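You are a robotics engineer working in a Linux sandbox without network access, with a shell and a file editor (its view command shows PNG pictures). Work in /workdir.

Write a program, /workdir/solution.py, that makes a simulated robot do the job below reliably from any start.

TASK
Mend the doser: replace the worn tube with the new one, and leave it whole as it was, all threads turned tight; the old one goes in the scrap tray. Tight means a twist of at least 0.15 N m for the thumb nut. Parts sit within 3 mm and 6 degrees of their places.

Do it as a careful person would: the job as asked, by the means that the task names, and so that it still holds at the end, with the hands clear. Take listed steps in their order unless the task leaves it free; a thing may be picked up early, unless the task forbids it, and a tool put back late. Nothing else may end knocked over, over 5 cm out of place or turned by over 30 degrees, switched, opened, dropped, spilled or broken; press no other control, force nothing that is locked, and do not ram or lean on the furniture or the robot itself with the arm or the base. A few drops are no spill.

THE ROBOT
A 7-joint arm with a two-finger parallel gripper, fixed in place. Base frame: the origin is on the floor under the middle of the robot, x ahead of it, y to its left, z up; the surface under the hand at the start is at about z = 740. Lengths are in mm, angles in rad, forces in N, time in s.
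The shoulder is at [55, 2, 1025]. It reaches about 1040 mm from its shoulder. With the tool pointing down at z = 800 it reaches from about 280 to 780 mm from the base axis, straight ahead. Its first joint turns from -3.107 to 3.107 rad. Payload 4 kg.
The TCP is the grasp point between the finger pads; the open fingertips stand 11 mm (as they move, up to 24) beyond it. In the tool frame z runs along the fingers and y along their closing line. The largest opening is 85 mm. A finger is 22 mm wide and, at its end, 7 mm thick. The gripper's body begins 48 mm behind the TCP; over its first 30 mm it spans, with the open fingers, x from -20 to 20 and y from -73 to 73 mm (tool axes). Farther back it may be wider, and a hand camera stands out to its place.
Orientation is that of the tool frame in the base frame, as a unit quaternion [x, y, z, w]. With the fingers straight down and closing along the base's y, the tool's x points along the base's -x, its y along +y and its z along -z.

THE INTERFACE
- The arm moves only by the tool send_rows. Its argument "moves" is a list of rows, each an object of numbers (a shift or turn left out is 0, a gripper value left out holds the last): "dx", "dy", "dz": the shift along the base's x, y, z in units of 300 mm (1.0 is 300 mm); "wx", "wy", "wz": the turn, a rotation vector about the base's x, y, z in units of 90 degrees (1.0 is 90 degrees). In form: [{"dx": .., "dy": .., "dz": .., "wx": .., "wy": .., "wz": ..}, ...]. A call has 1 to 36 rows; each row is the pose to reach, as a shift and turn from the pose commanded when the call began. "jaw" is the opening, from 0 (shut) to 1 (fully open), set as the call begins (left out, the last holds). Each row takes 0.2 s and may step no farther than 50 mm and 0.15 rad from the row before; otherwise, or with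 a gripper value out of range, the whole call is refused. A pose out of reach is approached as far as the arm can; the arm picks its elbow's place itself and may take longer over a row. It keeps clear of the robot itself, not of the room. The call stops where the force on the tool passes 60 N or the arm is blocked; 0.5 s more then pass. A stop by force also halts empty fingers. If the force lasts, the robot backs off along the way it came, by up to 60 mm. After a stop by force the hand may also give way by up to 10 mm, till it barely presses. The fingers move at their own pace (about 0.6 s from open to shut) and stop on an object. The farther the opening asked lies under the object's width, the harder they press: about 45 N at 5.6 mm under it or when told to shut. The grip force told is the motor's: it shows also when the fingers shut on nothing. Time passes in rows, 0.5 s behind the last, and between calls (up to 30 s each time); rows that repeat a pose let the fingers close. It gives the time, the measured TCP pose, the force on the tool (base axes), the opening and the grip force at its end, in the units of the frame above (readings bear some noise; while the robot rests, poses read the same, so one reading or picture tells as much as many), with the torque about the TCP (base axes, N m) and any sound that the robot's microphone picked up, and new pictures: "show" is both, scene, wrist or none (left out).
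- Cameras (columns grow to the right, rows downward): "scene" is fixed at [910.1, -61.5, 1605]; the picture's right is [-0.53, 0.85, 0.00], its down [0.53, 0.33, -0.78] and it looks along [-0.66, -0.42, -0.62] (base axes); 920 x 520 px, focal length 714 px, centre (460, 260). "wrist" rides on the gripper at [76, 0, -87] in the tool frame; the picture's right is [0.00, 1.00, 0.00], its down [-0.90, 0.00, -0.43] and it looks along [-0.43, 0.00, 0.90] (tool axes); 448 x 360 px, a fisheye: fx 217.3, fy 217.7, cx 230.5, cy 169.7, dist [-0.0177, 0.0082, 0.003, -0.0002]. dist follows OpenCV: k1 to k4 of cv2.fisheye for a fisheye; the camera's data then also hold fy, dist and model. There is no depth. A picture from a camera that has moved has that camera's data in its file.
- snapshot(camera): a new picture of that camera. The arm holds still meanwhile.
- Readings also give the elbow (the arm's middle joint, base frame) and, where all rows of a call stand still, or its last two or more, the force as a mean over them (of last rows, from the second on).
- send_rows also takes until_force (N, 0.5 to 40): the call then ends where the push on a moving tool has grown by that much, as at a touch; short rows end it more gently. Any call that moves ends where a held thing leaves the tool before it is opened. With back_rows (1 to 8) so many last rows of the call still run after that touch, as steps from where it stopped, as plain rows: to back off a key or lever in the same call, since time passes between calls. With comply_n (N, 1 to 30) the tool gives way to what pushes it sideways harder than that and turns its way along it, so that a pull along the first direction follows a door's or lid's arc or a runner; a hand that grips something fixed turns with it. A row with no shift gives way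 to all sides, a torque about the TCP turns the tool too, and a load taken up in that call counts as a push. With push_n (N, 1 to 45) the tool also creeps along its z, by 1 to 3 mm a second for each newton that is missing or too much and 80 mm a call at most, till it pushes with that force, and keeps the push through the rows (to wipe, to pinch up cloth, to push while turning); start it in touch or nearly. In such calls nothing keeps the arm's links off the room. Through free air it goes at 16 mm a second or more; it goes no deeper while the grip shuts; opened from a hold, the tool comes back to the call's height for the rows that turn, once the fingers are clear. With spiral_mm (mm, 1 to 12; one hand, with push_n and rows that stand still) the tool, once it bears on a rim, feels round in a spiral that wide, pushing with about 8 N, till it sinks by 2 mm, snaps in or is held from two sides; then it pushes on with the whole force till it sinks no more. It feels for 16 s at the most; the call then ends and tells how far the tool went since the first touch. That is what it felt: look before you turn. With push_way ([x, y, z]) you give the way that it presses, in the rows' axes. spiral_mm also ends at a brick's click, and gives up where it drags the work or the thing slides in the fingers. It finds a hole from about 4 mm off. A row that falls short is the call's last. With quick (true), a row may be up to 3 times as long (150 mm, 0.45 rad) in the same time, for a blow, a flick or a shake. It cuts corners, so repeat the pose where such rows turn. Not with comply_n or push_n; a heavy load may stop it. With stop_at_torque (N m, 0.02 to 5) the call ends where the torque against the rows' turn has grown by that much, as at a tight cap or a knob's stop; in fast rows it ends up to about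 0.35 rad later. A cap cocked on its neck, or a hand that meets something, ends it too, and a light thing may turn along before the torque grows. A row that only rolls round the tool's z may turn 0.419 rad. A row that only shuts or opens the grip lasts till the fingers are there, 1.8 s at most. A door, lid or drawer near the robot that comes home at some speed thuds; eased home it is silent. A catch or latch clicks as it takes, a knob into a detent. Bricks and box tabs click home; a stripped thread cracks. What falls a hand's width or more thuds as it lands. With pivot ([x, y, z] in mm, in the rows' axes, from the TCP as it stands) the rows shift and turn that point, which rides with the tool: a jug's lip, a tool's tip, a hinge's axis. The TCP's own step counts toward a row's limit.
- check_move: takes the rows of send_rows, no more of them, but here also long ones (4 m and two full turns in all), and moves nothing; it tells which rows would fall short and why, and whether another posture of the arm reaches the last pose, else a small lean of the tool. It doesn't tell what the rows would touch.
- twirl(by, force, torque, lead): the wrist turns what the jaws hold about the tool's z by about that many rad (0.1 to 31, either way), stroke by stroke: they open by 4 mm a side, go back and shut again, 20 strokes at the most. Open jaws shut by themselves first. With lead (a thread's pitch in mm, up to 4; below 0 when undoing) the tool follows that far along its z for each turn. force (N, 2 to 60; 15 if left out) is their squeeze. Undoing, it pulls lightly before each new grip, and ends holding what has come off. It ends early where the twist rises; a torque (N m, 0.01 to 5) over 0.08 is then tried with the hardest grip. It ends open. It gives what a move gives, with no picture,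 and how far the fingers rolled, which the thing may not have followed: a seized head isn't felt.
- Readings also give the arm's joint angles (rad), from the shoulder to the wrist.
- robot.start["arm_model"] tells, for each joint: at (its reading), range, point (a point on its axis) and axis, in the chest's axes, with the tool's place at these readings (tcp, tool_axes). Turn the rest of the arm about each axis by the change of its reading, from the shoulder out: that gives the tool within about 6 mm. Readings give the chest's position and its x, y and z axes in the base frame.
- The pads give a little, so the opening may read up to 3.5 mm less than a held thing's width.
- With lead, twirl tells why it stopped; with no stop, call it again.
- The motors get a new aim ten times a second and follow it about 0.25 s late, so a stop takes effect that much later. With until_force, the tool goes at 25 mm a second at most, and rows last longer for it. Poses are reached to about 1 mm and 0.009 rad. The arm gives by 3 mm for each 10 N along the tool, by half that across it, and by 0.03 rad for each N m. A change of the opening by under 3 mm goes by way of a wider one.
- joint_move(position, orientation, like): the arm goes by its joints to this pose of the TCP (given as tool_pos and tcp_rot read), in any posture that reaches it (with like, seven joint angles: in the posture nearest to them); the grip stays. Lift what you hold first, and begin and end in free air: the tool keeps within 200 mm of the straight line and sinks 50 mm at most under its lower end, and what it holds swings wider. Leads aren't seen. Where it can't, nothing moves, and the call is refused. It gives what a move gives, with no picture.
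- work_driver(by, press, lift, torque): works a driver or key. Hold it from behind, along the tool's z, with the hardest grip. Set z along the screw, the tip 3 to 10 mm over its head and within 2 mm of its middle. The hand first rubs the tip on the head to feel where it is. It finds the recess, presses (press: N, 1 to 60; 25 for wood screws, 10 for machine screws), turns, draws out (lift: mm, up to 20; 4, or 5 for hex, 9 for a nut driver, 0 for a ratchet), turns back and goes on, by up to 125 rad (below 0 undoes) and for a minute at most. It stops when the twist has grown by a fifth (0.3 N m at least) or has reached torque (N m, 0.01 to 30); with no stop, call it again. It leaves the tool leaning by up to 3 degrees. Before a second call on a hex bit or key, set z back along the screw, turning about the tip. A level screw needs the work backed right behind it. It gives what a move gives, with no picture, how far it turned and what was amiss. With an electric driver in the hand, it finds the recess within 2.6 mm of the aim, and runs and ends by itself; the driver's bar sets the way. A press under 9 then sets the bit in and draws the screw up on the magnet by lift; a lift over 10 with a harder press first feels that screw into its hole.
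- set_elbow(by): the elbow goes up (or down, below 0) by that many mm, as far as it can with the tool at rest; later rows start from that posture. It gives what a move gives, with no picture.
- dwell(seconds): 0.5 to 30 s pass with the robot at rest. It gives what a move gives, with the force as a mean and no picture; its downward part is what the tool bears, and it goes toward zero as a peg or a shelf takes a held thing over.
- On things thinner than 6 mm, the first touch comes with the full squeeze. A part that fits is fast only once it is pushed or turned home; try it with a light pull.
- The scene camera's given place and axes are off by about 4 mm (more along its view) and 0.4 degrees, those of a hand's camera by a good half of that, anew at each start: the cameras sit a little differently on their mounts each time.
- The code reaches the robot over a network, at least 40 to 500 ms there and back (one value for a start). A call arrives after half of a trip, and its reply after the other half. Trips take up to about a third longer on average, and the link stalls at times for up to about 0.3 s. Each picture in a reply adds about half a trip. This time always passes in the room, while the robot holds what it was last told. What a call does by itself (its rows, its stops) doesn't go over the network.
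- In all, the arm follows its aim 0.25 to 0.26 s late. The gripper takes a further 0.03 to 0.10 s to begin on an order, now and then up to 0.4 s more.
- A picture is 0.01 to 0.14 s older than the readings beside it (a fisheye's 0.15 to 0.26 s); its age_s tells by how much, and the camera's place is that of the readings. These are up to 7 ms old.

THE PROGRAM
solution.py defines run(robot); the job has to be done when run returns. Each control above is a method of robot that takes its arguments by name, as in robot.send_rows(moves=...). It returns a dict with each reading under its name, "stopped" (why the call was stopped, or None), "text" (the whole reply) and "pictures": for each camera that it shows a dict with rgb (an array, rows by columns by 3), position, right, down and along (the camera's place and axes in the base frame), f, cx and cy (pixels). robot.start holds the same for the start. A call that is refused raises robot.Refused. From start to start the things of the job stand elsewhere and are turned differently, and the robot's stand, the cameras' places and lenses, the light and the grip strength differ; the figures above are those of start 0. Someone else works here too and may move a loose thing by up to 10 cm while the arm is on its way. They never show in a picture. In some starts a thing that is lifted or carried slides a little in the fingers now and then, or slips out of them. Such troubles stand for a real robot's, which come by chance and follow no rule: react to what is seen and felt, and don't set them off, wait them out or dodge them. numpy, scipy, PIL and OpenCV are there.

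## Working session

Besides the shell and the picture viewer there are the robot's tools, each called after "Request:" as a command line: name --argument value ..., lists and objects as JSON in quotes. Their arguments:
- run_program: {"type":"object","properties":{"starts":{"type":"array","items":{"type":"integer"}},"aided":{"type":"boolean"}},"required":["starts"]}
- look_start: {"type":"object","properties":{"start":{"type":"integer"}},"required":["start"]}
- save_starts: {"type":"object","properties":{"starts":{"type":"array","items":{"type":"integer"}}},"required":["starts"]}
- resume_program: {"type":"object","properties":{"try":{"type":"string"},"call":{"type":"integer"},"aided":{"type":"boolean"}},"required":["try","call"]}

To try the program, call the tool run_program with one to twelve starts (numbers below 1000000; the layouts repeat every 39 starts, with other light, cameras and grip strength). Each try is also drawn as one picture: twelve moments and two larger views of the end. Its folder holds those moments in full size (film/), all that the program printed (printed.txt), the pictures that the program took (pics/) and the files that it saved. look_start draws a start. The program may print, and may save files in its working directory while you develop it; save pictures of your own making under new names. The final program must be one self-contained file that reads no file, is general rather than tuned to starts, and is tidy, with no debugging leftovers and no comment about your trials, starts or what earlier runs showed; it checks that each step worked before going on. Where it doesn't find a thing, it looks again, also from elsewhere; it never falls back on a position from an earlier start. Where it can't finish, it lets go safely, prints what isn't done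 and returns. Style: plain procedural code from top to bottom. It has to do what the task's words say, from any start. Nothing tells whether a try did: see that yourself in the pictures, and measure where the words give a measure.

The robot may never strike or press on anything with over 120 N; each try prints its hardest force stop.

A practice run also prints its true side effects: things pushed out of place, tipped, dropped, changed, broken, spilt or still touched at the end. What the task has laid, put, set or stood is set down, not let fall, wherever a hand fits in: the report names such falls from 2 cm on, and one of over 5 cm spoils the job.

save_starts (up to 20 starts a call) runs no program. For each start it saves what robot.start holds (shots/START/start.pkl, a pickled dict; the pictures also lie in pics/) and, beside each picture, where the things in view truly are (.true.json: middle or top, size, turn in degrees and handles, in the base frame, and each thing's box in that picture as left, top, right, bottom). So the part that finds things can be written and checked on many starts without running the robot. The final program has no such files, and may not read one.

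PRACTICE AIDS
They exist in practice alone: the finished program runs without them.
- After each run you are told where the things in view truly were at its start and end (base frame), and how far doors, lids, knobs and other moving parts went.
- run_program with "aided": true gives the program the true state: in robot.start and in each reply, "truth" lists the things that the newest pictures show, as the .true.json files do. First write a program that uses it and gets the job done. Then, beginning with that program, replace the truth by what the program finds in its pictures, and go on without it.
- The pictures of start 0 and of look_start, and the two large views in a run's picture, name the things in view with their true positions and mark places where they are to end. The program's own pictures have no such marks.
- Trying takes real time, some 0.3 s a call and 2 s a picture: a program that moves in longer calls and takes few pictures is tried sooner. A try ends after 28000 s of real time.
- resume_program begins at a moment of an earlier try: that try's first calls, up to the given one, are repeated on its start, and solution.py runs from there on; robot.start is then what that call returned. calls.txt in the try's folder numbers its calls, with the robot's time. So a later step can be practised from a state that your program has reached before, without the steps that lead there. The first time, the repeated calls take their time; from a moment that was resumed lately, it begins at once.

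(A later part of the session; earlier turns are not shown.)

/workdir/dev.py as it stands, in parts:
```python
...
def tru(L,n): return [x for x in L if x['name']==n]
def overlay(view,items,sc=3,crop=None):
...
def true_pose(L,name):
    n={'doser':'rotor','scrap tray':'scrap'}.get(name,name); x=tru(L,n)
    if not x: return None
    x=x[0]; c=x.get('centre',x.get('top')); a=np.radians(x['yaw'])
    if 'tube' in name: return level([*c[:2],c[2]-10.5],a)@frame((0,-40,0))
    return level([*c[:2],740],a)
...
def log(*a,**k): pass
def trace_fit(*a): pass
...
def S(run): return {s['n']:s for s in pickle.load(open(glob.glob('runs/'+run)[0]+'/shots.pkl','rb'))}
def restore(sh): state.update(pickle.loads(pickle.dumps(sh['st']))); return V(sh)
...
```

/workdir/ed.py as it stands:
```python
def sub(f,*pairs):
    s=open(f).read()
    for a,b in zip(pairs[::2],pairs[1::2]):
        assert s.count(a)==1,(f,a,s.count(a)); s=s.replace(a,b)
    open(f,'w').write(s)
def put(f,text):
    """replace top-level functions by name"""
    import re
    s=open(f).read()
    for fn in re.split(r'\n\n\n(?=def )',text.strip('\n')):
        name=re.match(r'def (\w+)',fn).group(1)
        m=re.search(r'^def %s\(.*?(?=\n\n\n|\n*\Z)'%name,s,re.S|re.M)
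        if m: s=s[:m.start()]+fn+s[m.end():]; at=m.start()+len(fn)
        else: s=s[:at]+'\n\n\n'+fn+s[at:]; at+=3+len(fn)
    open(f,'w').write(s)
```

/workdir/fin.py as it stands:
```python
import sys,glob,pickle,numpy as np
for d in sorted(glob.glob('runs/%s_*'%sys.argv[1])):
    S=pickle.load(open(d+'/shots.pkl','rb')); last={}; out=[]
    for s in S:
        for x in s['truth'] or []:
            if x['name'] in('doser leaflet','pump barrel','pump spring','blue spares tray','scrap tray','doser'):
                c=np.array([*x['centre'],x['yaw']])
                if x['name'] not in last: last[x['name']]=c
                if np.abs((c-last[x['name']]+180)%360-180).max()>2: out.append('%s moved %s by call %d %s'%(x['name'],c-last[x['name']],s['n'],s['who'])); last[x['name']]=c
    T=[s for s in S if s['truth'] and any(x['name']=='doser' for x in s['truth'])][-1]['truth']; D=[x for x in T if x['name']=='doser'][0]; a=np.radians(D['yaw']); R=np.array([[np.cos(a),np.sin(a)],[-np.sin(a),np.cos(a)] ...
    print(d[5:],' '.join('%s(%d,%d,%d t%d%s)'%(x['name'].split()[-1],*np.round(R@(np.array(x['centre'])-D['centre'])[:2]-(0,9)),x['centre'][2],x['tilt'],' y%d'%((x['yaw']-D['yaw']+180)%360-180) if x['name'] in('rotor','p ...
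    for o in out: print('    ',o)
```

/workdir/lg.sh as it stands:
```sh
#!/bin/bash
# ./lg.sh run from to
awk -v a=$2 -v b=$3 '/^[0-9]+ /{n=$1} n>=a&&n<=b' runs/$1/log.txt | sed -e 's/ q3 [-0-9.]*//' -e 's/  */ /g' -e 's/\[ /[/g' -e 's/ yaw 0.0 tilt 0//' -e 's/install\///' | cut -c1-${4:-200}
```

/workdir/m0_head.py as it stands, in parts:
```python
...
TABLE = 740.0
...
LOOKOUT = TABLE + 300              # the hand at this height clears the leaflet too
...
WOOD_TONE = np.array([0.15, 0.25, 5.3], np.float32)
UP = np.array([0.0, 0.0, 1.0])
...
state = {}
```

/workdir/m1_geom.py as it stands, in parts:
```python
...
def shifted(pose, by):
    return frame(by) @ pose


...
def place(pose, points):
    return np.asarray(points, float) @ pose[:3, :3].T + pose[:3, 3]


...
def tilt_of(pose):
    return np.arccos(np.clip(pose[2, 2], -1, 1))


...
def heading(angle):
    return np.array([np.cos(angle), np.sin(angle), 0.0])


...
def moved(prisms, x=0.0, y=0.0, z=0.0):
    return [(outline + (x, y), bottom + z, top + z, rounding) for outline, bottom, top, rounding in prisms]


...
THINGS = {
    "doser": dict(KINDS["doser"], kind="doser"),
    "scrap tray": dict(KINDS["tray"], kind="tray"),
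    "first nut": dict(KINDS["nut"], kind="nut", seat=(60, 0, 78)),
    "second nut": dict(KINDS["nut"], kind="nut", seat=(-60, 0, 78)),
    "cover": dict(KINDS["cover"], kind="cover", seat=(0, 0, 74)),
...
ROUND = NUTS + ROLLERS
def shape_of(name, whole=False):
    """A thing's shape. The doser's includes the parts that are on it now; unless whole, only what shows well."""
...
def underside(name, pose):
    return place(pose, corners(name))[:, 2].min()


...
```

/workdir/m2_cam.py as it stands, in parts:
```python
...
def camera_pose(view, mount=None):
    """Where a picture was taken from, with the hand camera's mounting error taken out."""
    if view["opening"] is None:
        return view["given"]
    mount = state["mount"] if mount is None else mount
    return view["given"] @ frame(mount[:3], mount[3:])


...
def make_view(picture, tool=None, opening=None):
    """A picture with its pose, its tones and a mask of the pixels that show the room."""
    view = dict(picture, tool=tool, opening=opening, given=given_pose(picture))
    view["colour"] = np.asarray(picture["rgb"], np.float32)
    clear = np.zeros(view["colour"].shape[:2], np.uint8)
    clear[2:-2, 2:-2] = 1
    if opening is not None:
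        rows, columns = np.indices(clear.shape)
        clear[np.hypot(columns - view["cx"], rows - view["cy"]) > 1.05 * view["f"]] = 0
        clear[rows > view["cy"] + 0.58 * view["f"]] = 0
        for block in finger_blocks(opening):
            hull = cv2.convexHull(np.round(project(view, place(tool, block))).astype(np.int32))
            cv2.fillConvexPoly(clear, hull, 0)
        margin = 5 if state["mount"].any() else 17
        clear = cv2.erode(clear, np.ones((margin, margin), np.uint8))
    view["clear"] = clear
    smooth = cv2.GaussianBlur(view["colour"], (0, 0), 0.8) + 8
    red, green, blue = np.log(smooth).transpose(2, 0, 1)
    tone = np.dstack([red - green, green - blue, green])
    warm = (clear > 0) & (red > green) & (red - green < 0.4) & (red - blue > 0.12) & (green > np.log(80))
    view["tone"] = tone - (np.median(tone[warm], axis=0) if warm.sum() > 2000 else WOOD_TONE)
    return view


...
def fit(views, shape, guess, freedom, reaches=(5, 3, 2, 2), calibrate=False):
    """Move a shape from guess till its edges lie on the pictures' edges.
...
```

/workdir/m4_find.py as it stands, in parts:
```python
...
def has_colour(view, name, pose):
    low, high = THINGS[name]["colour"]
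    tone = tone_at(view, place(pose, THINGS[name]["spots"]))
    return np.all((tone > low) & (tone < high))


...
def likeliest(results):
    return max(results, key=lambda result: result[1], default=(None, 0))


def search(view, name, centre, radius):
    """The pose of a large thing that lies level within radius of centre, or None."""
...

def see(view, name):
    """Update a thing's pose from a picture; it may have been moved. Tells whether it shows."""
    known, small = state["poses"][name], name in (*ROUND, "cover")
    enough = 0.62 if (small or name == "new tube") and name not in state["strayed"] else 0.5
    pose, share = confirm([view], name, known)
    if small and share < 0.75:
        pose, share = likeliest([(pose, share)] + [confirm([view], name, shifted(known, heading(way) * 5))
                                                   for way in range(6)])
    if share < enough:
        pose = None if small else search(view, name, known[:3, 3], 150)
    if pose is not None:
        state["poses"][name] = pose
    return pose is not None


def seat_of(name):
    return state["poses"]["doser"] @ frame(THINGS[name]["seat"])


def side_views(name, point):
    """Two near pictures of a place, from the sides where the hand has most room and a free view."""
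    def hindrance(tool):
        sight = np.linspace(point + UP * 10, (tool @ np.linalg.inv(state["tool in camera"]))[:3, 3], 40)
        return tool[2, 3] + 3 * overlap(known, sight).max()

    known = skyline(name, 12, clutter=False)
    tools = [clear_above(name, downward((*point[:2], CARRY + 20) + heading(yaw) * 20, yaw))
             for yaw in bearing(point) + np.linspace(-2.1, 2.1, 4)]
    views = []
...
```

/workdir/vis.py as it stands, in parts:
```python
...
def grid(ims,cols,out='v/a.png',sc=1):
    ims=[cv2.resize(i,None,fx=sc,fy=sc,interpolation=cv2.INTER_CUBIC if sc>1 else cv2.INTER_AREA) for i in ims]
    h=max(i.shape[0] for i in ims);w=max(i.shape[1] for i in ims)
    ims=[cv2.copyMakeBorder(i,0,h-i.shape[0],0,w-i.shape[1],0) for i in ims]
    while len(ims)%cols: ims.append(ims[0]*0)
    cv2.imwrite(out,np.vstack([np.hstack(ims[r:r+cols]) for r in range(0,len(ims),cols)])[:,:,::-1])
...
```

View /workdir/v/a.png

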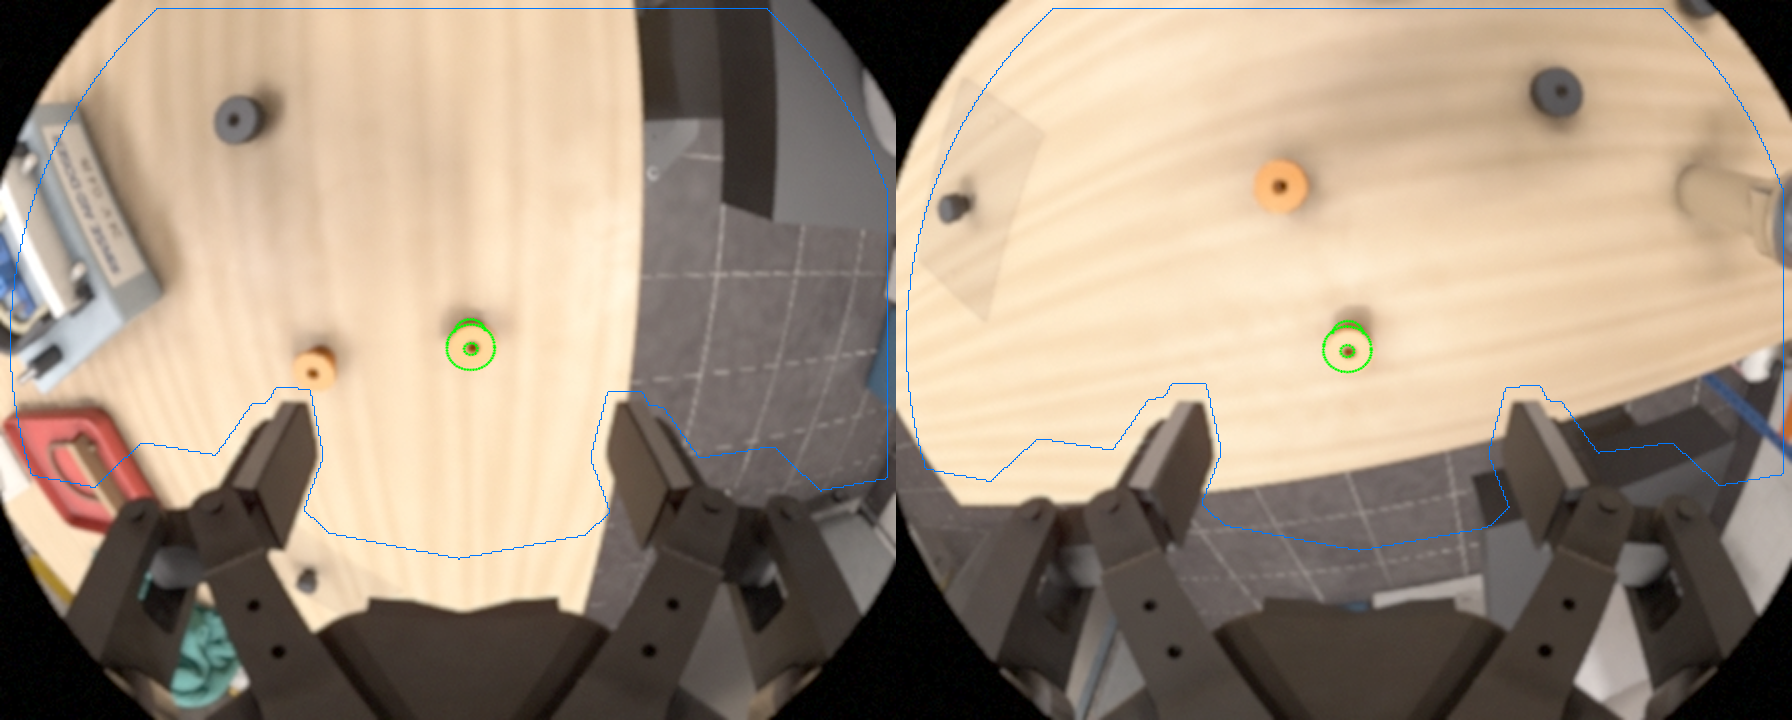

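```bash
cd /workdir && grep -hE "left the tool|heard" runs/020_*/log.txt | cut -c1-140 | grep -v 'set_jaw'; ./lg.sh 020_start301 116 275 170 | grep -vE ' aim|survey|look wrist|look scene' | awk '/ fit /{c++; if(c>2) next} !/ fit /{c=0} {print}' | head -75
```

```text
31 park/set_down/touch_down/travel t291 [94.0, -419.7, 878.7] F [0 0 0] w 0.0 q3 0.4 q7 0.2 stopped in row 27: the held thing left the tool;
132 stand_up/touch_down/travel t723 [601.8, 144.5, 782.9] F [ 1 -4  0] w 0.1 q3 0.2 q7 -1.8 stopped in row 7: the held thing left the tool; 
130 park/set_down/touch_down/travel t678 [-127.0, -545.2, 881.1] F [0 0 0] w 0.0 q3 0.3 q7 0.2 stopped in row 7: the held thing left the too
738 pick t2248 [89.9, -550.5, 859.3] F [1 0 0] w 0.0 q3 -0.8 q7 -1.3 stopped in row 6: the held thing left the tool; the commanded pose is n
116 pick/reach_for/set_jaw t626 [309.8, -450.0, 799.7] F [0 0 0] w 40.1 q7 0.1 
117 pick/reach_for/approach/travel t629 [98.3, -644.6, 882.8] F [-1 0 0] w 40.1 q7 0.0 
 fit doser 0.65 [100.3 -645.1 740. ] d [0.8 -0.1 0. ] [0. 0. 0.3] err [-0.7 -0.1 0. ] yaw 0.3 tilt 0
 fit cover 0.20 [100.2 -644.1 814. ] d [-0. 1. 0.] [0. 0. 0.] err [-4.8 -18.1 -6. ] yaw 18.3 tilt 7
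119 pick/reach_for/feel t631 [102.0, -646.9, 867.8] F [0 0 0] w 40.1 q7 0.1 
120 pick/reach_for/feel t634 [101.0, -647.0, 851.1] F [1 0 1] w 40.1 q7 0.1 stopped in row 12: force 
121 pick/reach_for/feel t635 [100.8, -647.0, 851.1] F [0 1 2] w 40.1 q7 0.1 stopped in row 3: force 
122 pick/reach_for t636 [101.3, -646.4, 882.1] F [0 0 0] w 40.1 q7 0.1 
123 pick/reach_for/set_jaw t637 [101.5, -646.3, 881.5] F [0 0 0] w 40.1 q7 0.1 
124 pick/reach_for/approach/travel t638 [100.3, -645.8, 881.2] F [1 0 0] w 40.1 q7 0.1 
 fit doser 0.69 [100.2 -645.1 740. ] d [-0. -0. 0.] [0. 0. 0.] err [-0.8 0.9 0. ] yaw 0.4 tilt 0
 fit cover 0.23 [99.9 -644.3 814. ] d [-0.3 0.8 0. ] [0. 0. 0.] err [-5.1 -18.3 -6. ] yaw 18.4 tilt 7
126 pick/reach_for/feel t640 [101.2, -646.1, 868.1] F [-1 0 0] w 40.1 q7 0.1 
127 pick/reach_for/feel t643 [101.6, -647.0, 851.3] F [1 0 2] w 40.1 q7 0.1 stopped in row 12: force 
128 pick/reach_for/feel t644 [101.3, -645.7, 851.3] F [0 1 0] w 40.1 q7 0.1 stopped in row 3: force 
129 pick/reach_for t646 [100.7, -645.1, 881.2] F [0 1 1] w 40.1 q7 0.1 
130 pick/reach_for/set_jaw t646 [100.5, -645.5, 881.0] F [0 -1 0] w 40.1 q7 0.1 
131 pick/reach_for/approach/travel t648 [100.6, -645.5, 881.0] F [0 0 0] w 40.1 q7 0.1 
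 fit doser 0.71 [100.2 -645. 740. ] d [0. 0.1 0. ] [0. 0. 0.] err [-0.8 1. 0. ] yaw 0.4 tilt 0
 fit cover 0.28 [100.5 -643.5 814. ] d [0.2 1.5 0. ] [0. 0. 0.] err [-4.5 -17.5 -6. ] yaw 18.4 tilt 7
133 pick/reach_for/feel t649 [100.8, -645.1, 868.3] F [-1 0 0] w 40.1 q7 0.1 
134 pick/reach_for/feel t652 [100.9, -646.5, 851.4] F [0 0 1] w 40.1 q7 0.1 stopped in row 11: force 
135 pick/reach_for/feel t653 [100.8, -646.8, 851.3] F [1 1 2] w 40.1 q7 0.1 stopped in row 3: force 
136 pick/set_jaw t654 [100.2, -646.8, 850.5] F [0 0 2] w 0.0 q7 0.1 
137 pick/let_go/set_jaw t655 [100.4, -646.8, 850.8] F [1 -1 0] w 39.8 q7 0.1 
138 pick/let_go t656 [101.0, -645.5, 881.3] F [0 0 0] w 39.8 q7 0.1 
 fit cover 0.29 [100.4 -644.6 814. ] d [0.2 0.4 -0. ] [0. 0. 0.8] err [-4.6 -19.6 -6. ] yaw 20.2 tilt 7
 TRUTH [('pump cover', [105.0, -625.0, 832.0], 159.0, 7)]
 TRUTH [('pump cover', [105.0, -625.0, 832.0], 159.0, 7)]
 FLAT 0.49 [99. -654. 786.] tilt 1 err [-5.4 -28.8 -33.6] yaw 19.5 tilt 7
 FLAT 0.52 [-2. -649. 811.] tilt 19 err [-105. -20.5 -10. ] yaw -59.6 tilt 7
 FLAT 0.43 [105. -594. 833.] tilt 16 err [2.9 28.5 12.7] yaw -21.2 tilt 7
 fit cover 0.56 [33.8 -860.3 740. ] d [-0.9 -1.9 0. ] [0. 0. -0.7] err [-71.2 -235.3 -80. ] yaw -159.7 tilt 7
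172 pick/reach_for/set_jaw t792 [193.8, -553.9, 1039.8] F [0 0 1] w 40.1 q7 1.8 
173 pick/reach_for/approach/travel t797 [33.8, -852.1, 1039.7] F [0 0 1] w 40.1 q7 0.1 
 fit cover 0.51 [31.3 -856.7 740. ] d [-2.5 3.5 0. ] [0. 0. -0.8] COLOUR [-0.09 -0.14 0.08] err [-73.7 -231.7 -80. ] yaw 19.5 tilt 7
 fit cover 0.53 [40.1 -856.8 740. ] d [1.4 3.4 0. ] [0. 0. -0.6] COLOUR [-0.09 -0.15 0.12] err [-64.9 -231.8 -80. ] yaw 19.7 tilt 7
 TRUTH [('pump cover', [105.0, -625.0, 832.0], 159.0, 7)]
 TRUTH [('pump cover', [105.0, -625.0, 832.0], 159.0, 7)]
 FLAT 0.56 [48. -857. 750.] tilt 4 err [-57.7 -231.7 -69.6] yaw 22.4 tilt 7
 FLAT 0.60 [7. -860. 744.] tilt 6 err [-98.2 -233.6 -75.9] yaw 20.7 tilt 7
191 pick/reach_for/approach/set_jaw t853 [185.0, -557.0, 1040.0] F [-1 -1 1] w 40.8 q7 1.8 
192 pick/reach_for/approach/travel t858 [8.5, -846.9, 1042.7] F [0 0 0] w 40.8 q7 0.1 
 fit cover 0.40 [9.3 -859.5 744.2] d [2.5 0.4 0. ] [0. -0.3 -2.8] COLOUR [-0.08 -0.15 0.09] err [-95.6 -233.2 -75.9] yaw 17.9 tilt 7
 fit cover 0.40 [9.5 -859.4 744.2] d [-2.3 0.4 0. ] [0. -0.3 -2.8] COLOUR [-0.08 -0.15 0.09] err [-95.4 -233.2 -75.9] yaw 17.9 tilt 7
 TRUTH [('pump cover', [105.0, -625.0, 832.0], 159.0, 7)]
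 TRUTH [('pump cover', [105.0, -625.0, 832.0], 159.0, 7)]
 FLAT 0.51 [-95. -881. 747.] tilt 10 err [-197.8 -256.7 -72.9] yaw 101.4 tilt 7
 FLAT 0.53 [39. -858. 750.] tilt 3 err [-66. -232.1 -70.1] yaw 18.8 tilt 7
 FLAT 0.74 [48. -845. 781.] tilt 27 err [-56.5 -214.4 -40.8] yaw 19.8 tilt 7
217 pick/reach_for/approach/set_jaw t934 [-113.9, -543.0, 1039.8] F [0 0 0] w 40.5 q7 -1.4 
218 pick/reach_for/approach/travel t940 [52.2, -828.1, 1041.2] F [0 0 0] w 40.5 q7 0.1 
 fit cover 0.60 [43. -845. 780.6] d [-5.1 -0.1 0. ] [0. 0.4 0.7] err [-61.6 -214.5 -40.8] yaw 20.6 tilt 7
 fit cover 0.53 [47.8 -845. 780.6] d [-5.3 -0.1 0. ] [0. 0.3 0.6] COLOUR [-0.09 -0.18 -0.23] err [-56.8 -214.5 -40.8] yaw 20.5 tilt 7
220 pick/reach_for/feel t948 [44.9, -830.9, 898.7] F [1 -1 0] w 40.5 q7 0.2 
221 pick/reach_for/feel t952 [43.8, -831.7, 832.6] F [0 0 -1] w 40.5 q7 0.2 
222 pick/reach_for/feel t953 [43.9, -831.7, 830.5] F [1 0 -1] w 40.5 q7 0.2 stopped in row 3: force 
223 pick/reach_for t958 [45.5, -830.0, 1013.4] F [1 1 1] w 40.5 q7 0.0 ['out of reach, approached as far as the arm can: row 20 (row 20: joint 4 at its end (1 is at the s
224 pick/reach_for/set_jaw t958 [45.2, -829.9, 1013.4] F [1 0 0] w 40.5 q7 0.0 
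225 pick/reach_for/approach/travel t960 [44.0, -828.8, 1014.6] F [0 0 -1] w 40.5 q7 0.1 
 fit cover 0.60 [41.8 -846. 780.6] d [-1.1 -1. 0. ] [-0. -0.2 -0.3] err [-62.8 -215.5 -40.8] yaw 20.2 tilt 7
 fit cover 0.59 [46.5 -846.1 780.6] d [-1.5 -1.1 0. ] [-0. -0.2 -0.4] err [-58.1 -215.6 -40.8] yaw 20.1 tilt 7
227 pick/reach_for/feel t968 [40.0, -830.6, 870.2] F [0 0 1] w 40.5 q7 0.2 
228 pick/reach_for/feel t971 [39.0, -830.9, 829.1] F [-1 1 1] w 40.5 q7 0.3 stopped in row 12: force 
229 pick/reach_for/feel t972 [38.4, -831.7, 831.0] F [0 0 1] w 40.5 q7 0.2 
230 pick/reach_for/feel t973 [39.3, -832.2, 830.7] F [0 0 0] w 40.5 q7 0.2 stopped in row 4: force 
231 pick/reach_for t978 [38.5, -829.5, 1023.7] F [0 0 0] w 40.5 q7 0.0 ['out of reach, approached as far as the arm can: row 21 (row 21: joint 4 at its end (1 is at the s
232 pick/reach_for/set_jaw t978 [38.7, -829.6, 1023.5] F [0 0 0] w 40.5 q7 0.0 
233 pick/reach_for/approach/travel t980 [38.8, -828.3, 1024.1] F [0 0 -1] w 40.5 q7 0.1 
 fit cover 0.66 [37.5 -847.2 780.6] d [1.1 -1.2 0. ] [0. 0.3 0.6] err [-67.1 -216.7 -40.8] yaw 20.9 tilt 7
 fit cover 0.66 [38.3 -847.2 780.6] d [-3.1 -1.2 0. ] [0. 0.3 0.5] err [-66.3 -216.7 -40.8] yaw 20.8 tilt 7
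235 pick/reach_for/feel t988 [40.9, -830.8, 881.3] F [1 1 1] w 40.5 q7 0.2 
236 pick/reach_for/feel t992 [39.2, -831.3, 828.2] F [0 -1 0] w 40.5 q7 0.2 stopped in row 15: force 
237 pick/reach_for/feel t993 [39.7, -831.6, 831.1] F [-1 -1 0] w 40.5 q7 0.2 
238 pick/reach_for/feel t994 [39.2, -831.0, 826.5] F [-1 1 1] w 40.5 q7 0.2 stopped in row 5: force 
```

```bash
cd /workdir && cat > lq.sh <<'E'
#!/bin/bash
./lg.sh $1 $2 $3 ${4:-150} | grep -vE ' aim|survey|look wrist|look scene|side_views|reach_for/set_jaw' | awk '/ fit /{c++; if(c>1) next} !/ fit /{c=0} {print}' | sed -e 's/pick\/reach_for\///' -e 's/stopped in row [0-9]*: /!/'
E
chmod +x lq.sh; ./lq.sh 020_start301 56 116; python3 fin.py 020 | grep moved
```

```text
 fit second nut 0.58 [160.3 -645.2 831.6] d [0.4 0.2 -0.1] [-0. 0. 0.] err [-0.9 2.9 2.6] yaw 0.0 tilt 1
57 pick t526 [160.3, -647.1, 874.6] F [0 0 1] w 24.4 q7 2.8 
spot cover [166. -417.] spare 26
spot second nut [310. -447.] spare 28
58 park/set_down/touch_down/travel t531 [310.1, -445.7, 878.4] F [1 0 0] w 24.4 q7 0.2 
59 park/set_down/touch_down/travel t533 [309.6, -445.2, 891.2] F [0 1 0] w 24.4 q7 0.3 
60 park/set_down/touch_down/travel/set_jaw t535 [309.5, -445.2, 892.1] F [1 0 1] w 33.3 q7 0.3 ['heard: thud']
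61 park/set_down/touch_down/travel/set_jaw t536 [309.5, -445.3, 892.1] F [1 0 0] w 0.0 q7 0.3 
62 park/set_down/touch_down/travel t538 [309.1, -445.2, 878.1] F [0 0 0] w 0.0 q7 0.2 
DROP second nut [310. -445. 878.] in doser frame [-203. -207. 138.]
 TRUTH [('thumb nut', [261.0, -541.0, 749.0], -7.0, 0), ('thumb nut', [-68.0, -657.0, 749.0], 94.0, 0)]
 TRUTH [('thumb nut', [261.0, -541.0, 749.0], -7.0, 0), ('thumb nut', [-68.0, -657.0, 749.0], 94.0, 0)]
patches [(0.3, [265.0, -540.0, 740.0]), (0.18, [100.0, -600.0, 818.0]), (0.17, [103.0, -603.0, 810.0])]
patches [(0.41, [262.0, -537.0, 740.0]), (0.23, [154.0, -627.0, 810.0]), (0.22, [157.0, -624.0, 818.0])]
 STANCE 0.72 [260. -540. 740.] tilt 0 err [-0.7 1. 0.3]
78 approach/travel t566 [260.5, -541.6, 803.5] F [0 0 0] w 41.0 q7 0.1 
 fit second nut 0.75 [260.9 -540.4 740.3] d [0.6 -0.4 0. ] [-0. 0. 1.9] err [-0.1 0.6 0.3]
80 feel t568 [262.6, -539.6, 791.6] F [0 0 1] w 41.0 q7 0.1 
81 feel t569 [261.6, -539.7, 787.2] F [0 0 0] w 41.0 q7 0.1 !force 
82 feel t570 [261.7, -539.8, 787.2] F [0 0 0] w 41.0 q7 0.1 !force 
83 pick/reach_for t571 [263.0, -539.9, 804.7] F [0 0 0] w 41.0 q7 0.1 
85 approach/travel t575 [260.3, -540.6, 803.6] F [1 0 0] w 41.0 q7 -0.5 
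 fit second nut 0.69 [260.1 -540.2 740.3] d [-0.8 0.2 0. ] [-0. 0. 1.1] err [-0.9 0.8 0.3]
87 feel t577 [259.6, -540.0, 791.6] F [0 0 0] w 41.0 q7 -0.5 
88 feel t578 [260.0, -540.5, 787.2] F [0 0 0] w 40.6 q7 -0.5 !force 
89 feel t580 [260.6, -541.3, 787.3] F [-1 0 0] w 40.6 q7 -0.5 !force 
90 pick/reach_for t580 [260.8, -540.6, 805.7] F [0 0 0] w 40.9 q7 -0.5 
92 approach/travel t586 [260.8, -539.7, 804.2] F [0 0 0] w 40.9 q7 0.8 
 fit second nut 0.81 [260.9 -540.1 740.3] d [0.9 -0.1 0. ] [0. -0. -1.] err [-0.1 0.9 0.3]
94 feel t588 [261.9, -539.3, 789.9] F [0 0 1] w 40.9 q7 0.8 
95 feel t589 [262.1, -540.4, 787.1] F [1 0 1] w 40.3 q7 0.8 !force 
96 feel t590 [262.0, -540.5, 787.1] F [1 1 1] w 40.3 q7 0.8 !force 
97 pick/reach_for t591 [262.2, -541.9, 805.2] F [0 0 0] w 40.7 q7 0.8 
99 approach/travel t596 [261.4, -539.3, 803.6] F [1 0 0] w 40.7 q7 1.5 
 fit second nut 0.76 [260.3 -540.2 740.3] d [-0.6 -0.1 0. ] [-0. 0. 2.] err [-0.7 0.8 0.3]
101 feel t597 [260.4, -541.3, 791.8] F [0 0 0] w 40.7 q7 1.5 
102 feel t600 [262.0, -539.3, 767.4] F [0 0 0] w 40.7 q7 1.5 
103 pick/set_jaw t606 [261.1, -539.4, 768.5] F [-1 -2 3] w 27.5 q7 1.5 
 fit second nut 0.63 [258.8 -537.7 740.1] d [-0.4 1.3 -0.1] [0. 0. 0.] err [-1.1 0.2 0.1] yaw 0.0 tilt 1
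105 pick t607 [261.2, -541.0, 782.4] F [-1 0 -2] w 27.5 q7 1.5 
spot cover [166. -417.] spare 26
spot second nut [310. -447.] spare 28
106 park/set_down/touch_down/travel t612 [309.9, -449.0, 877.8] F [0 0 -2] w 27.5 q7 0.1 
 fit second nut 0.68 [310.1 -446.4 849.9] d [0.1 0.4 0.5] [0. -0. -0.] err [0.1 -0.5 0.9]
108 park/set_down/touch_down/feel t615 [311.2, -448.4, 821.1] F [2 1 2] w 27.5 q7 0.1 !force 
109 park/set_down/touch_down/feel t618 [309.5, -449.8, 784.3] F [2 0 2] w 29.5 q7 0.1 !force 
110 park/set_down/touch_down/feel t618 [308.6, -450.2, 780.2] F [1 -1 3] w 30.1 q7 0.1 
111 park/set_down/touch_down/feel t622 [310.0, -450.4, 769.8] F [2 2 3] w 30.1 q7 0.1 !force 
112 park/set_down/touch_down/feel t623 [310.4, -450.6, 769.9] F [2 0 3] w 30.1 q7 0.1 !force 
113 park/set_down/let_go/set_jaw t624 [308.8, -450.7, 770.4] F [-1 0 2] w 40.1 q7 0.1 
114 park/set_down/let_go t625 [310.0, -449.9, 800.1] F [0 1 0] w 40.1 q7 0.1 
 fit second nut 0.89 [311. -446. 740.] d [1.2 0.9 0. ] [0. 0. -2.1] err [-1. -0. 0.]
== STEP 2 cover park after call 115
     scrap tray moved [14.  9.  0. 11.] by call 104 pick/look
     scrap tray moved [-83. 132. 109. 278.] by call 107 park/set_down/touch_down/look
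     scrap tray moved [  8.  -2. -72.   2.] by call 115 park/set_down/look
     scrap tray moved [ 1. -3. -9.  2.] by call 139 pick/look
     doser leaflet moved [ 1. -3.  0.  0.] by call 243 pick/reach_for/approach/look
     doser leaflet moved [   0.   -5.    0. -360.] by call 268 pick/reach_for/approach/look
     doser moved [ 5. -3.  0. -3.] by call 739 pick/lost/find_again/look
```

```bash
cd /workdir && ./lq.sh 020_start304 298 345 | head -48; echo ------; ./lq.sh 020_start312 330 365 | head -14;  echo ------; ./lq.sh 020_start302 36 72 | head -22
```

```text
298 insert/approach/travel t1052 [404.1, -419.0, 855.7] F [0 0 0] w 0.0 q7 1.0 
DROP second roller [405. -419. 856.] in doser frame [-22. 0. 116.]
 TRUTH [('roller', [403.0, -419.0, 804.0], -143.0, 5), ('roller', [370.0, -444.0, 802.0], -167.0, 0)]
 TRUTH [('roller', [403.0, -419.0, 804.0], -143.0, 5), ('roller', [370.0, -444.0, 802.0], -167.0, 0)]
patches [(0.42, [405.0, -417.0, 810.0]), (0.34, [405.0, -420.0, 818.0]), (0.31, [369.0, -444.0, 810.0])]
patches [(0.46, [399.0, -423.0, 810.0]), (0.33, [399.0, -426.0, 818.0]), (0.32, [369.0, -447.0, 810.0])]
 STANCE 0.49 [398. -414. 815.] tilt 46 err [-2.4 -1.2 17.3] yaw 0.0 tilt 5
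patches [(0.48, [402.0, -423.0, 810.0]), (0.32, [399.0, -426.0, 818.0]), (0.3, [369.0, -447.0, 810.0])]
 STANCE 0.48 [397. -414. 815.] tilt 50 err [-2.6 -1.4 17.4] yaw 0.0 tilt 5
patches [(0.5, [399.0, -423.0, 810.0]), (0.29, [393.0, -429.0, 818.0]), (0.27, [366.0, -450.0, 810.0])]
 STANCE 0.47 [375. -445. 816.] tilt 71 err [-1.4 -7.3 17.3]
patches [(0.5, [399.0, -423.0, 810.0]), (0.32, [393.0, -429.0, 818.0]), (0.28, [366.0, -447.0, 810.0])]
 STANCE 0.52 [367. -439. 812.] tilt 41 err [-0.9 -0.9 16.7]
patches [(0.04, [480.0, -777.0, 740.0])]
 STANCE 0.54 [482. -777. 749.] tilt 77 err [103.1 -333.7 -51.1]
patches [(0.59, [396.0, -423.0, 790.0]), (0.4, [408.0, -411.0, 810.0]), (0.37, [375.0, -435.0, 810.0])]
patches [(0.48, [402.0, -420.0, 810.0]), (0.31, [396.0, -426.0, 818.0]), (0.31, [369.0, -447.0, 810.0])]
 STANCE 0.52 [403. -420. 831.] tilt 178 err [-0.2 -0.3 17.1] yaw 0.0 tilt 5
patches [(0.5, [399.0, -423.0, 810.0]), (0.34, [396.0, -426.0, 818.0]), (0.31, [366.0, -447.0, 810.0])]
 STANCE 0.57 [381. -438. 826.] tilt 49 err [11. 12.9 30.2]
------
330 insert/approach/travel/set_jaw t1023 [35.6, -644.3, 854.3] F [0 -1 0] w 33.1 q7 1.2 
331 insert/approach/travel/set_jaw t1024 [35.6, -644.3, 854.4] F [0 0 0] w 0.2 q7 1.2 
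332 insert/approach/travel t1025 [37.1, -644.7, 854.6] F [0 0 0] w 0.2 q7 1.2 
DROP first roller [37. -645. 855.] in doser frame [20. 0. 115.]
 TRUTH [('roller', [276.0, -469.0, 749.0], -71.0, 0), ('roller', [37.0, -643.0, 802.0], -161.0, 0)]
 TRUTH [('roller', [276.0, -469.0, 749.0], -71.0, 0), ('roller', [37.0, -643.0, 802.0], -161.0, 0)]
patches [(0.35, [37.0, -639.0, 810.0]), (0.24, [40.0, -636.0, 818.0]), (0.1, [-113.0, -840.0, 740.0])]
patches []
 STANCE 0.46 [49. -642. 817.] tilt 76 err [2.5 2.8 17. ]
patches []
 STANCE 0.40 [47. -629. 833.] tilt 130 err [6.2 8. 24.4]
patches [(0.17, [-107.0, -864.0, 740.0])]
 STANCE 0.47 [-122. -841. 749.] tilt 77 err [-149.9 -197.9 -51. ]
patches []
------
 TRUTH [('thumb nut', [172.0, -584.0, 827.0], 158.0, 0), ('thumb nut', [262.0, -552.0, 753.0], -129.0, 90)]
 TRUTH [('thumb nut', [172.0, -584.0, 827.0], 158.0, 0), ('thumb nut', [262.0, -552.0, 753.0], -129.0, 90)]
patches [(0.32, [263.0, -552.0, 740.0]), (0.23, [80.0, -516.0, 818.0]), (0.22, [77.0, -516.0, 810.0])]
patches [(0.32, [263.0, -552.0, 740.0]), (0.26, [146.0, -543.0, 818.0]), (0.25, [125.0, -591.0, 810.0])]
 STANCE 0.80 [269. -557. 753.] tilt 90 err [0.1 0.3 0.1] yaw 0.0 tilt 90
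52 approach/travel t348 [263.1, -551.7, 804.8] F [1 0 0] w 40.8 q7 0.4 
 fit first nut 0.73 [269.3 -557.8 753.1] d [0.1 -0.5 0. ] [-0.8 0. 0. ] err [0.2 -0.3 0.1] yaw 0.0 tilt 90
54 feel t351 [262.9, -554.5, 791.6] F [0 1 0] w 40.8 q7 0.4 
55 feel t353 [263.0, -554.0, 787.1] F [1 0 1] w 40.8 q7 0.4 !force 
56 feel t355 [263.0, -554.2, 787.1] F [0 0 1] w 40.8 q7 0.5 !force 
57 pick/reach_for t356 [264.5, -553.7, 804.2] F [0 0 0] w 40.8 q7 0.5 
59 approach/travel t365 [259.1, -548.3, 803.5] F [0 -1 0] w 40.8 q7 -2.2 
 fit first nut 0.77 [268.9 -557.4 753.1] d [-0.4 0.5 0. ] [1.3 -0. -0. ] err [-0.1 0.3 0.1] yaw 0.0 tilt 90
61 feel t368 [258.9, -550.1, 791.9] F [0 0 -1] w 40.8 q7 -2.2 
62 feel t370 [259.7, -550.9, 786.9] F [0 1 1] w 40.8 q7 -2.2 !force 
63 feel t371 [259.5, -551.0, 786.9] F [-1 0 0] w 40.8 q7 -2.2 !force 
64 pick/reach_for t373 [259.0, -549.5, 803.7] F [0 0 0] w 40.8 q7 -2.2 
66 approach/travel t382 [269.0, -557.8, 806.9] F [0 0 0] w 40.8 q7 0.5 
 fit first nut 0.49 [269.3 -558.2 753.1] d [0.4 -0.8 0. ] [-0.7 0. 0. ] err [0.3 -0.6 0.1] yaw 0.0 tilt 90
 TRUTH [('thumb nut', [172.0, -584.0, 827.0], 158.0, 0), ('thumb nut', [262.0, -552.0, 753.0], -129.0, 90)]
 TRUTH [('thumb nut', [172.0, -584.0, 827.0], 158.0, 0), ('thumb nut', [262.0, -552.0, 753.0], -129.0, 90)]
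```

```bash
cd /workdir && ./lq.sh 020_start308 220 304 140 | grep -vE 'ease_home|feel|let_go' | head -60; grep -h "pick/set_jaw" runs/01[569]_*/log.txt runs/020_*/log.txt | grep -oE "w [0-9.]+" | awk '{printf "%.0f\n",$2}' | sort -n | uniq -c | tr '\n' ';'
```

```text
221 approach/travel t921 [565.6, -161.1, 805.7] F [0 0 0] w 27.6 q7 -1.2 
 fit new tube 0.63 [564.7 -162.1 741.6] d [-1.4 -0.4 1.6] [-1.3 1. -0.1] err [-0.2 -3.4 -2.8] yaw -1.1 tilt 0
225 pick/set_jaw t928 [564.6, -163.1, 771.6] F [-1 0 0] w 11.9 q7 -1.2 
 fit new tube 0.48 [563.9 -162.7 741.6] d [-1.1 -0.6 0. ] [0.2 -0.7 1.2] err [-1. -2.9 -2.5] yaw 1.3 tilt 0
227 pick t931 [565.5, -163.4, 799.9] F [0 -1 0] w 11.9 q7 -1.2 
228 insert/approach/travel t935 [439.1, -6.9, 857.1] F [-1 0 0] w 11.9 q7 -0.4 
 fit doser 0.60 [453.6 47.7 740. ] d [0. -0.7 0. ] [0. 0. -0.1] err [1.6 -0.3 0. ] yaw -0.9 tilt 0
spot new tube [429. -270.] spare 27
230 park/set_down/touch_down/travel t941 [402.5, -254.4, 879.5] F [0 0 0] w 11.9 q7 -1.3 
 fit new tube 0.39 [402.8 -253.7 849.4] d [0. -0.1 -0.2] [2. 1.8 0.7] err [-2.1 -1.8 -1.6] yaw 2.0 tilt 1
 fit new tube 0.67 [404.8 -251.8 736.2] d [3.4 1.9 -3.8] [-1. -2.6 -1.5] err [-0. 0. -3.9] yaw -0.4 tilt 0
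239 approach/travel t959 [405.1, -250.4, 802.0] F [0 0 0] w 27.4 q7 -1.3 
 fit new tube 0.78 [404.9 -251.1 735.8] d [0.1 0.7 -0.4] [0.5 -3.6 -0.2] err [0.3 1.3 -4. ] yaw -0.5 tilt 0
243 pick/set_jaw t966 [406.4, -248.4, 765.5] F [0 1 0] w 11.9 q7 -1.4 
 fit new tube 0.64 [404.9 -252.1 735.8] d [-0.6 -1.1 -0. ] [0.8 -1.1 0.2] err [0.4 0.7 -3.4] yaw -0.4 tilt 0
245 pick t969 [406.0, -248.2, 793.2] F [0 0 -1] w 11.9 q7 -1.4 
246 insert/approach/travel t974 [438.3, -8.3, 857.7] F [0 0 0] w 11.9 q7 -0.3 
 fit doser 0.60 [453.6 47.5 740. ] d [0. -0.2 0. ] [0. 0. 0.4] err [1.6 -0.5 0. ] yaw -0.6 tilt 0
248 insert t976 [439.8, -8.8, 852.9] F [-1 0 0] w 11.9 q7 -0.3 
INSERT new tube 0 3.5
255 insert t992 [441.1, -9.6, 852.8] F [0 0 0] w 11.9 q7 -0.3 
256 insert t993 [438.5, -9.0, 851.8] F [0 0 0] w 11.9 q7 -0.3 
INSERT new tube 1 3.0
263 insert t1009 [437.3, -7.9, 853.3] F [0 0 0] w 11.9 q7 -0.3 
264 insert t1010 [439.9, -10.6, 852.9] F [0 0 0] w 11.9 q7 -0.3 
INSERT new tube 2 3.2
271 insert t1026 [439.1, -9.7, 852.4] F [-1 0 0] w 11.9 q7 -0.3 
272 insert/approach/travel t1028 [439.4, -9.0, 861.8] F [0 0 -1] w 11.9 q7 -0.3 
 fit doser 0.58 [453.6 47.4 740. ] d [0.1 -0. 0. ] [0. 0. -0.3] err [1.6 -0.6 0. ] yaw -0.9 tilt 0
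274 insert t1030 [441.0, -8.6, 854.0] F [0 0 0] w 11.9 q7 -0.3 
INSERT new tube 3 3.1
279 insert t1044 [441.2, -8.6, 854.2] F [0 1 0] w 11.9 q7 -0.3 
280 insert t1045 [439.1, -9.7, 853.8] F [0 0 0] w 11.9 q7 -0.2 
INSERT new tube 4 2.7
 fit doser 0.64 [453.6 47.7 740. ] d [-0.1 0.3 0. ] [0. 0. -0.1] err [1.6 -0.3 0. ] yaw -1.0 tilt 0
291 approach/travel t1065 [439.2, -8.8, 855.3] F [0 0 0] w 27.5 q7 -0.3 
 fit doser 0.61 [453.4 48.1 740. ] d [-0.2 0.4 0. ] [0. 0. -0.3] err [1.4 0.1 0. ] yaw -1.3 tilt 0
295 pick/set_jaw t1073 [438.2, -7.9, 819.6] F [1 -1 0] w 12.0 q7 -0.3 
 fit new tube 0.62 [438.4 -6.6 790.1] d [0.1 1. 0.1] [2. 1.2 -0.2] err [0.5 -0.4 -3. ] yaw -0.4 tilt 5
297 pick t1076 [437.9, -7.3, 848.4] F [0 0 -1] w 12.0 q7 -0.3 
298 insert/approach/travel t1078 [437.7, -9.0, 857.4] F [1 0 0] w 12.0 q7 -0.4 
 fit doser 0.60 [453.6 47.7 740. ] d [0.2 -0.3 0. ] [0. 0. 0.3] err [1.6 -0.3 0. ] yaw -1.0 tilt 0
300 insert t1080 [438.1, -7.5, 848.0] F [0 0 0] w 12.0 q7 -0.4 
INSERT new tube 0 -0.1
 fit doser 0.79 [453.7 47.8 740. ] d [0.1 0.1 0. ] [0. 0. -0.3] err [1.7 -0.2 0. ] yaw -1.3 tilt 0
== STEP 7 first roller install after call 304
      5 0;      1 1;      6 2;     72 12;      1 17;      2 18;     58 20;     82 24;    180 25;      1 28;
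```

```bash
cd /workdir && cat > t.py <<'E'
from dev import *
s=S('020_start308'); ims=[]
for k in (222,229,240):
    v=restore(s[k]); P=true_pose(s[k]['truth'],'new tube')
    ims.append(overlay(v,[(shape_of('new tube'),P)],2,(640,520)))
print(state['mount'])
grid(ims,3)
E
python3 t.py; grep calibrated runs/020_start308/log.txt
```

```text
[ 0.64695195 -0.60843641  2.27512083 -0.0007122  -0.00089027  0.00394646]
calibrated [ 0.647  -0.6084  2.2751 -0.0007 -0.0009  0.0039] [0.8  0.79 0.75 0.63 0.72 0.71]
```

View /workdir/v/a.png

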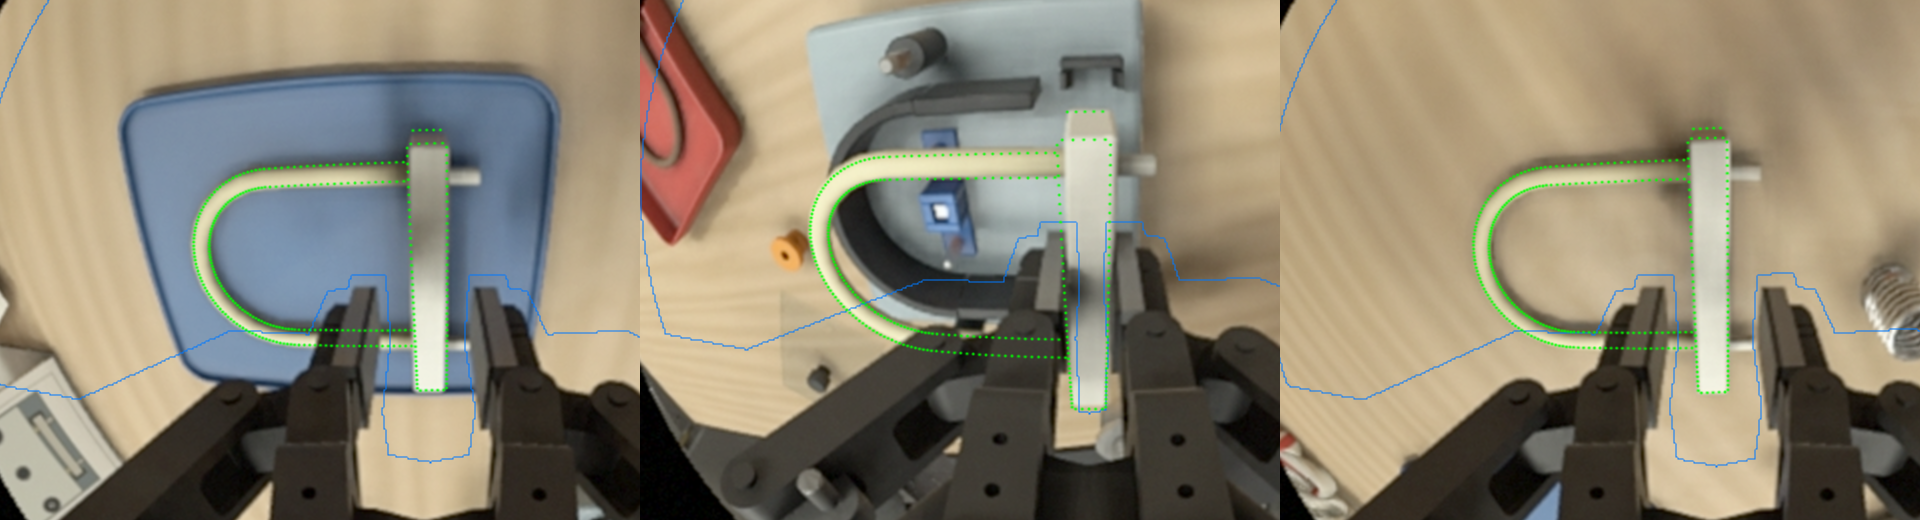

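```bash
cd /workdir && cat > e1.py <<'E'
from ed import *
sub('m2_cam.py','''    view["tone"] = tone - (np.median(tone[warm], axis=0) if warm.sum() > 2000 else WOOD_TONE)
    return view''','''    tone -= np.median(tone[warm], axis=0) if warm.sum() > 2000 else WOOD_TONE
    # Where red is overexposed, only the yellowness tells orange from wood.
    tone[..., 0] = np.where(smooth[..., 0] > 250, tone[..., :2].max(2), tone[..., 0])
    view["tone"] = tone
    return view''')
put('m4_find.py','''
def see(view, name):
    """Update a thing's pose from a picture; it may have been moved. Tells whether it shows."""
    known, small = state["poses"][name], name in (*ROUND, "cover")
    enough = 0.62 if (small or name == "new tube") and name not in state["strayed"] else 0.5
    results = [confirm([view], name, known)]
    if "seat" in THINGS[name] and results[0][1] < 0.85:
        results += [confirm([view], name, shifted(known, heading(way) * 4 + UP * lift))
                    for way in range(6) for lift in ((0,) if small else (0, 4))]
    pose, share = likeliest(results)
    if share < enough:
        pose = None if small else search(view, name, known[:3, 3], 150)
    if pose is not None:
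        state["poses"][name] = pose
    return pose is not None


def confirm(views, name, guess, freedom=None, reaches=(5, 3, 2, 2)):
    """The thing's pose close to guess and the share of its edges that show; no share if its colour is wrong."""
    may_lean = THINGS[name]["kind"] == "tube" or name == "cover" and name in state["strayed"]
    pose = None
    if freedom is None and may_lean and camera_pose(views[0])[2, 3] < LOOKOUT:
        pose, share = fit(views, shape_of(name), guess, (4, 4, 3, 0.02, 0.02, 0.1), reaches)
    if pose is None or underside(name, pose) < TABLE - 1.5:
        pose, share = fit(views, shape_of(name), guess, freedom or (4, 4, 0, 0, 0, 0.1), reaches)
    trace_fit(views, name, guess, pose, share)  # DEV
    return pose, share * any(has_colour(view, name, pose) for view in views)
''')
E
python3 e1.py; cat > t.py <<'E'
from dev import *
out=[]
for d in sorted(glob.glob('runs/01[569]_*')+glob.glob('runs/020_*')):
    T=open(d+'/log.txt').read()
    import re
    m=re.search(r'STEP 6 .* call (\d+)',T); m2=re.search(r'STEP 7 .* call (\d+)',T)
    if not m2: continue
    s=S(d[5:])
    for k in s:
        if int(m[1])<k<int(m2[1]) and 'pick' in s[k]['who'] and s[k]['who'].endswith('approach/look') and 'new tube' not in s[k]['st']['fitted']:
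            v=restore(s[k]); x=tru(s[k]['truth'],'new tube')[0]
            p0,s0=fit([v],shape_of('new tube'),state['poses']['new tube'],(4,4,3,.02,.02,.1))
            ok=see(v,'new tube'); p=state['poses']['new tube']; s1=fit([v],shape_of('new tube'),p,(.01,.01,0,0,0,0),(2,))[1]
            f=lambda p:','.join('%.0f'%e for e in place(p,(0,40,10.5))-x['centre'])
            out.append('%s %.2f(%s) %s%.2f(%s)t%.0f/%d'%(d[-3:],s0,f(p0),'' if ok else 'X',s1,f(p),np.degrees(tilt_of(p)),x['tilt']))
print('\n'.join(' | '.join(out[i:i+3]) for i in range(0,len(out),3)))
E
python3 t.py
```

```text
199 0.36(-8,7,1) X0.20(-8,6,-4)t0/0 | 199 0.50(4,3,-4) 0.95(-0,0,0)t1/0 | 200 0.37(1,7,-3) 0.86(-1,1,-1)t2/3
212 0.61(-7,-4,-5) 0.87(-0,1,0)t1/0 | 212 0.91(-1,0,0) 0.91(-1,0,0)t1/0 | 215 0.36(2,-15,4) 0.88(0,-0,-1)t1/0
215 0.92(0,-1,0) 0.93(0,-1,0)t1/0 | 217 0.92(-2,-1,1) 0.93(-2,-1,1)t1/0 | 218 0.61(5,-11,2) 0.93(0,-1,-0)t0/0
218 0.94(0,-1,0) 0.94(0,-1,0)t0/0 | 218 0.96(-1,-1,-0) 0.94(-1,-1,-0)t1/0 | 227 0.04(-36,95,1) 0.78(1,-1,0)t0/0
227 0.99(1,0,-1) 0.99(1,0,-1)t1/0 | 227 0.76(2,-0,-0) 0.76(2,-0,-0)t1/0 | 227 0.95(1,2,0) 0.95(1,2,0)t1/0
234 0.46(3,-10,-12) 0.98(1,2,-0)t1/0 | 234 0.98(1,1,0) 0.98(1,1,0)t1/0 | 243 0.44(0,10,2) 0.90(1,1,-0)t1/2
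245 0.52(-6,4,-2) 0.91(0,1,-0)t1/0 | 245 0.99(1,-2,-0) 0.99(1,-2,-0)t1/0 | 246 0.97(3,0,0) 0.97(3,0,0)t0/0
259 0.64(-5,1,-6) 0.69(-5,1,-5)t2/3 | 267 0.57(-6,-1,1) 0.95(-0,1,-0)t0/0 | 270 1.00(-0,-1,1) 0.99(-0,-1,1)t0/0
270 0.99(-0,-0,-0) 0.99(-0,-0,-0)t1/0 | 271 0.46(6,0,-2) 0.99(0,0,-1)t1/0 | 271 0.93(-2,-1,0) 0.93(-2,-1,0)t1/0
305 0.67(2,-2,2) 0.88(1,-1,0)t0/0 | 306 0.48(-9,-1,-3) 0.90(2,2,-0)t1/0 | 306 0.82(1,2,-0) 0.84(1,3,1)t1/0
309 0.52(-3,7,-2) 0.91(-1,-0,0)t1/0 | 310 0.96(0,0,-2) 0.85(0,0,0)t0/0 | 310 0.97(-0,-1,-0) 0.97(-0,-1,-0)t1/0
316 0.28(18,-2,-4) 0.91(-2,1,-0)t0/0 | 316 0.92(-2,1,1) 0.92(-2,1,1)t0/0 | 317 0.45(-2,-5,-1) 0.93(-1,1,-1)t1/3
334 0.50(-3,6,-2) 0.87(-2,-0,1)t1/0 | 335 0.38(14,-4,-1) 0.95(-1,0,1)t1/0 | 335 0.98(-1,-0,1) 0.98(-1,-0,1)t1/0
335 0.95(-1,-0,-0) 0.92(-1,-0,-0)t1/0 | 300 0.63(2,-3,-3) 0.94(1,1,0)t1/0 | 304 0.66(-1,1,-5) 0.86(-0,1,0)t1/0
307 0.69(1,-2,-2) 0.87(1,-2,1)t1/0 | 308 0.62(-0,-3,-3) 0.84(1,1,0)t1/0 | 308 0.78(0,1,-4) 0.83(0,1,-0)t1/0
312 0.72(3,1,-5) 0.91(2,1,1)t1/0 | 312 0.91(0,1,0) 0.90(0,1,0)t5/5 | 313 0.40(1,-9,-4) 0.85(0,1,-1)t0/0
```

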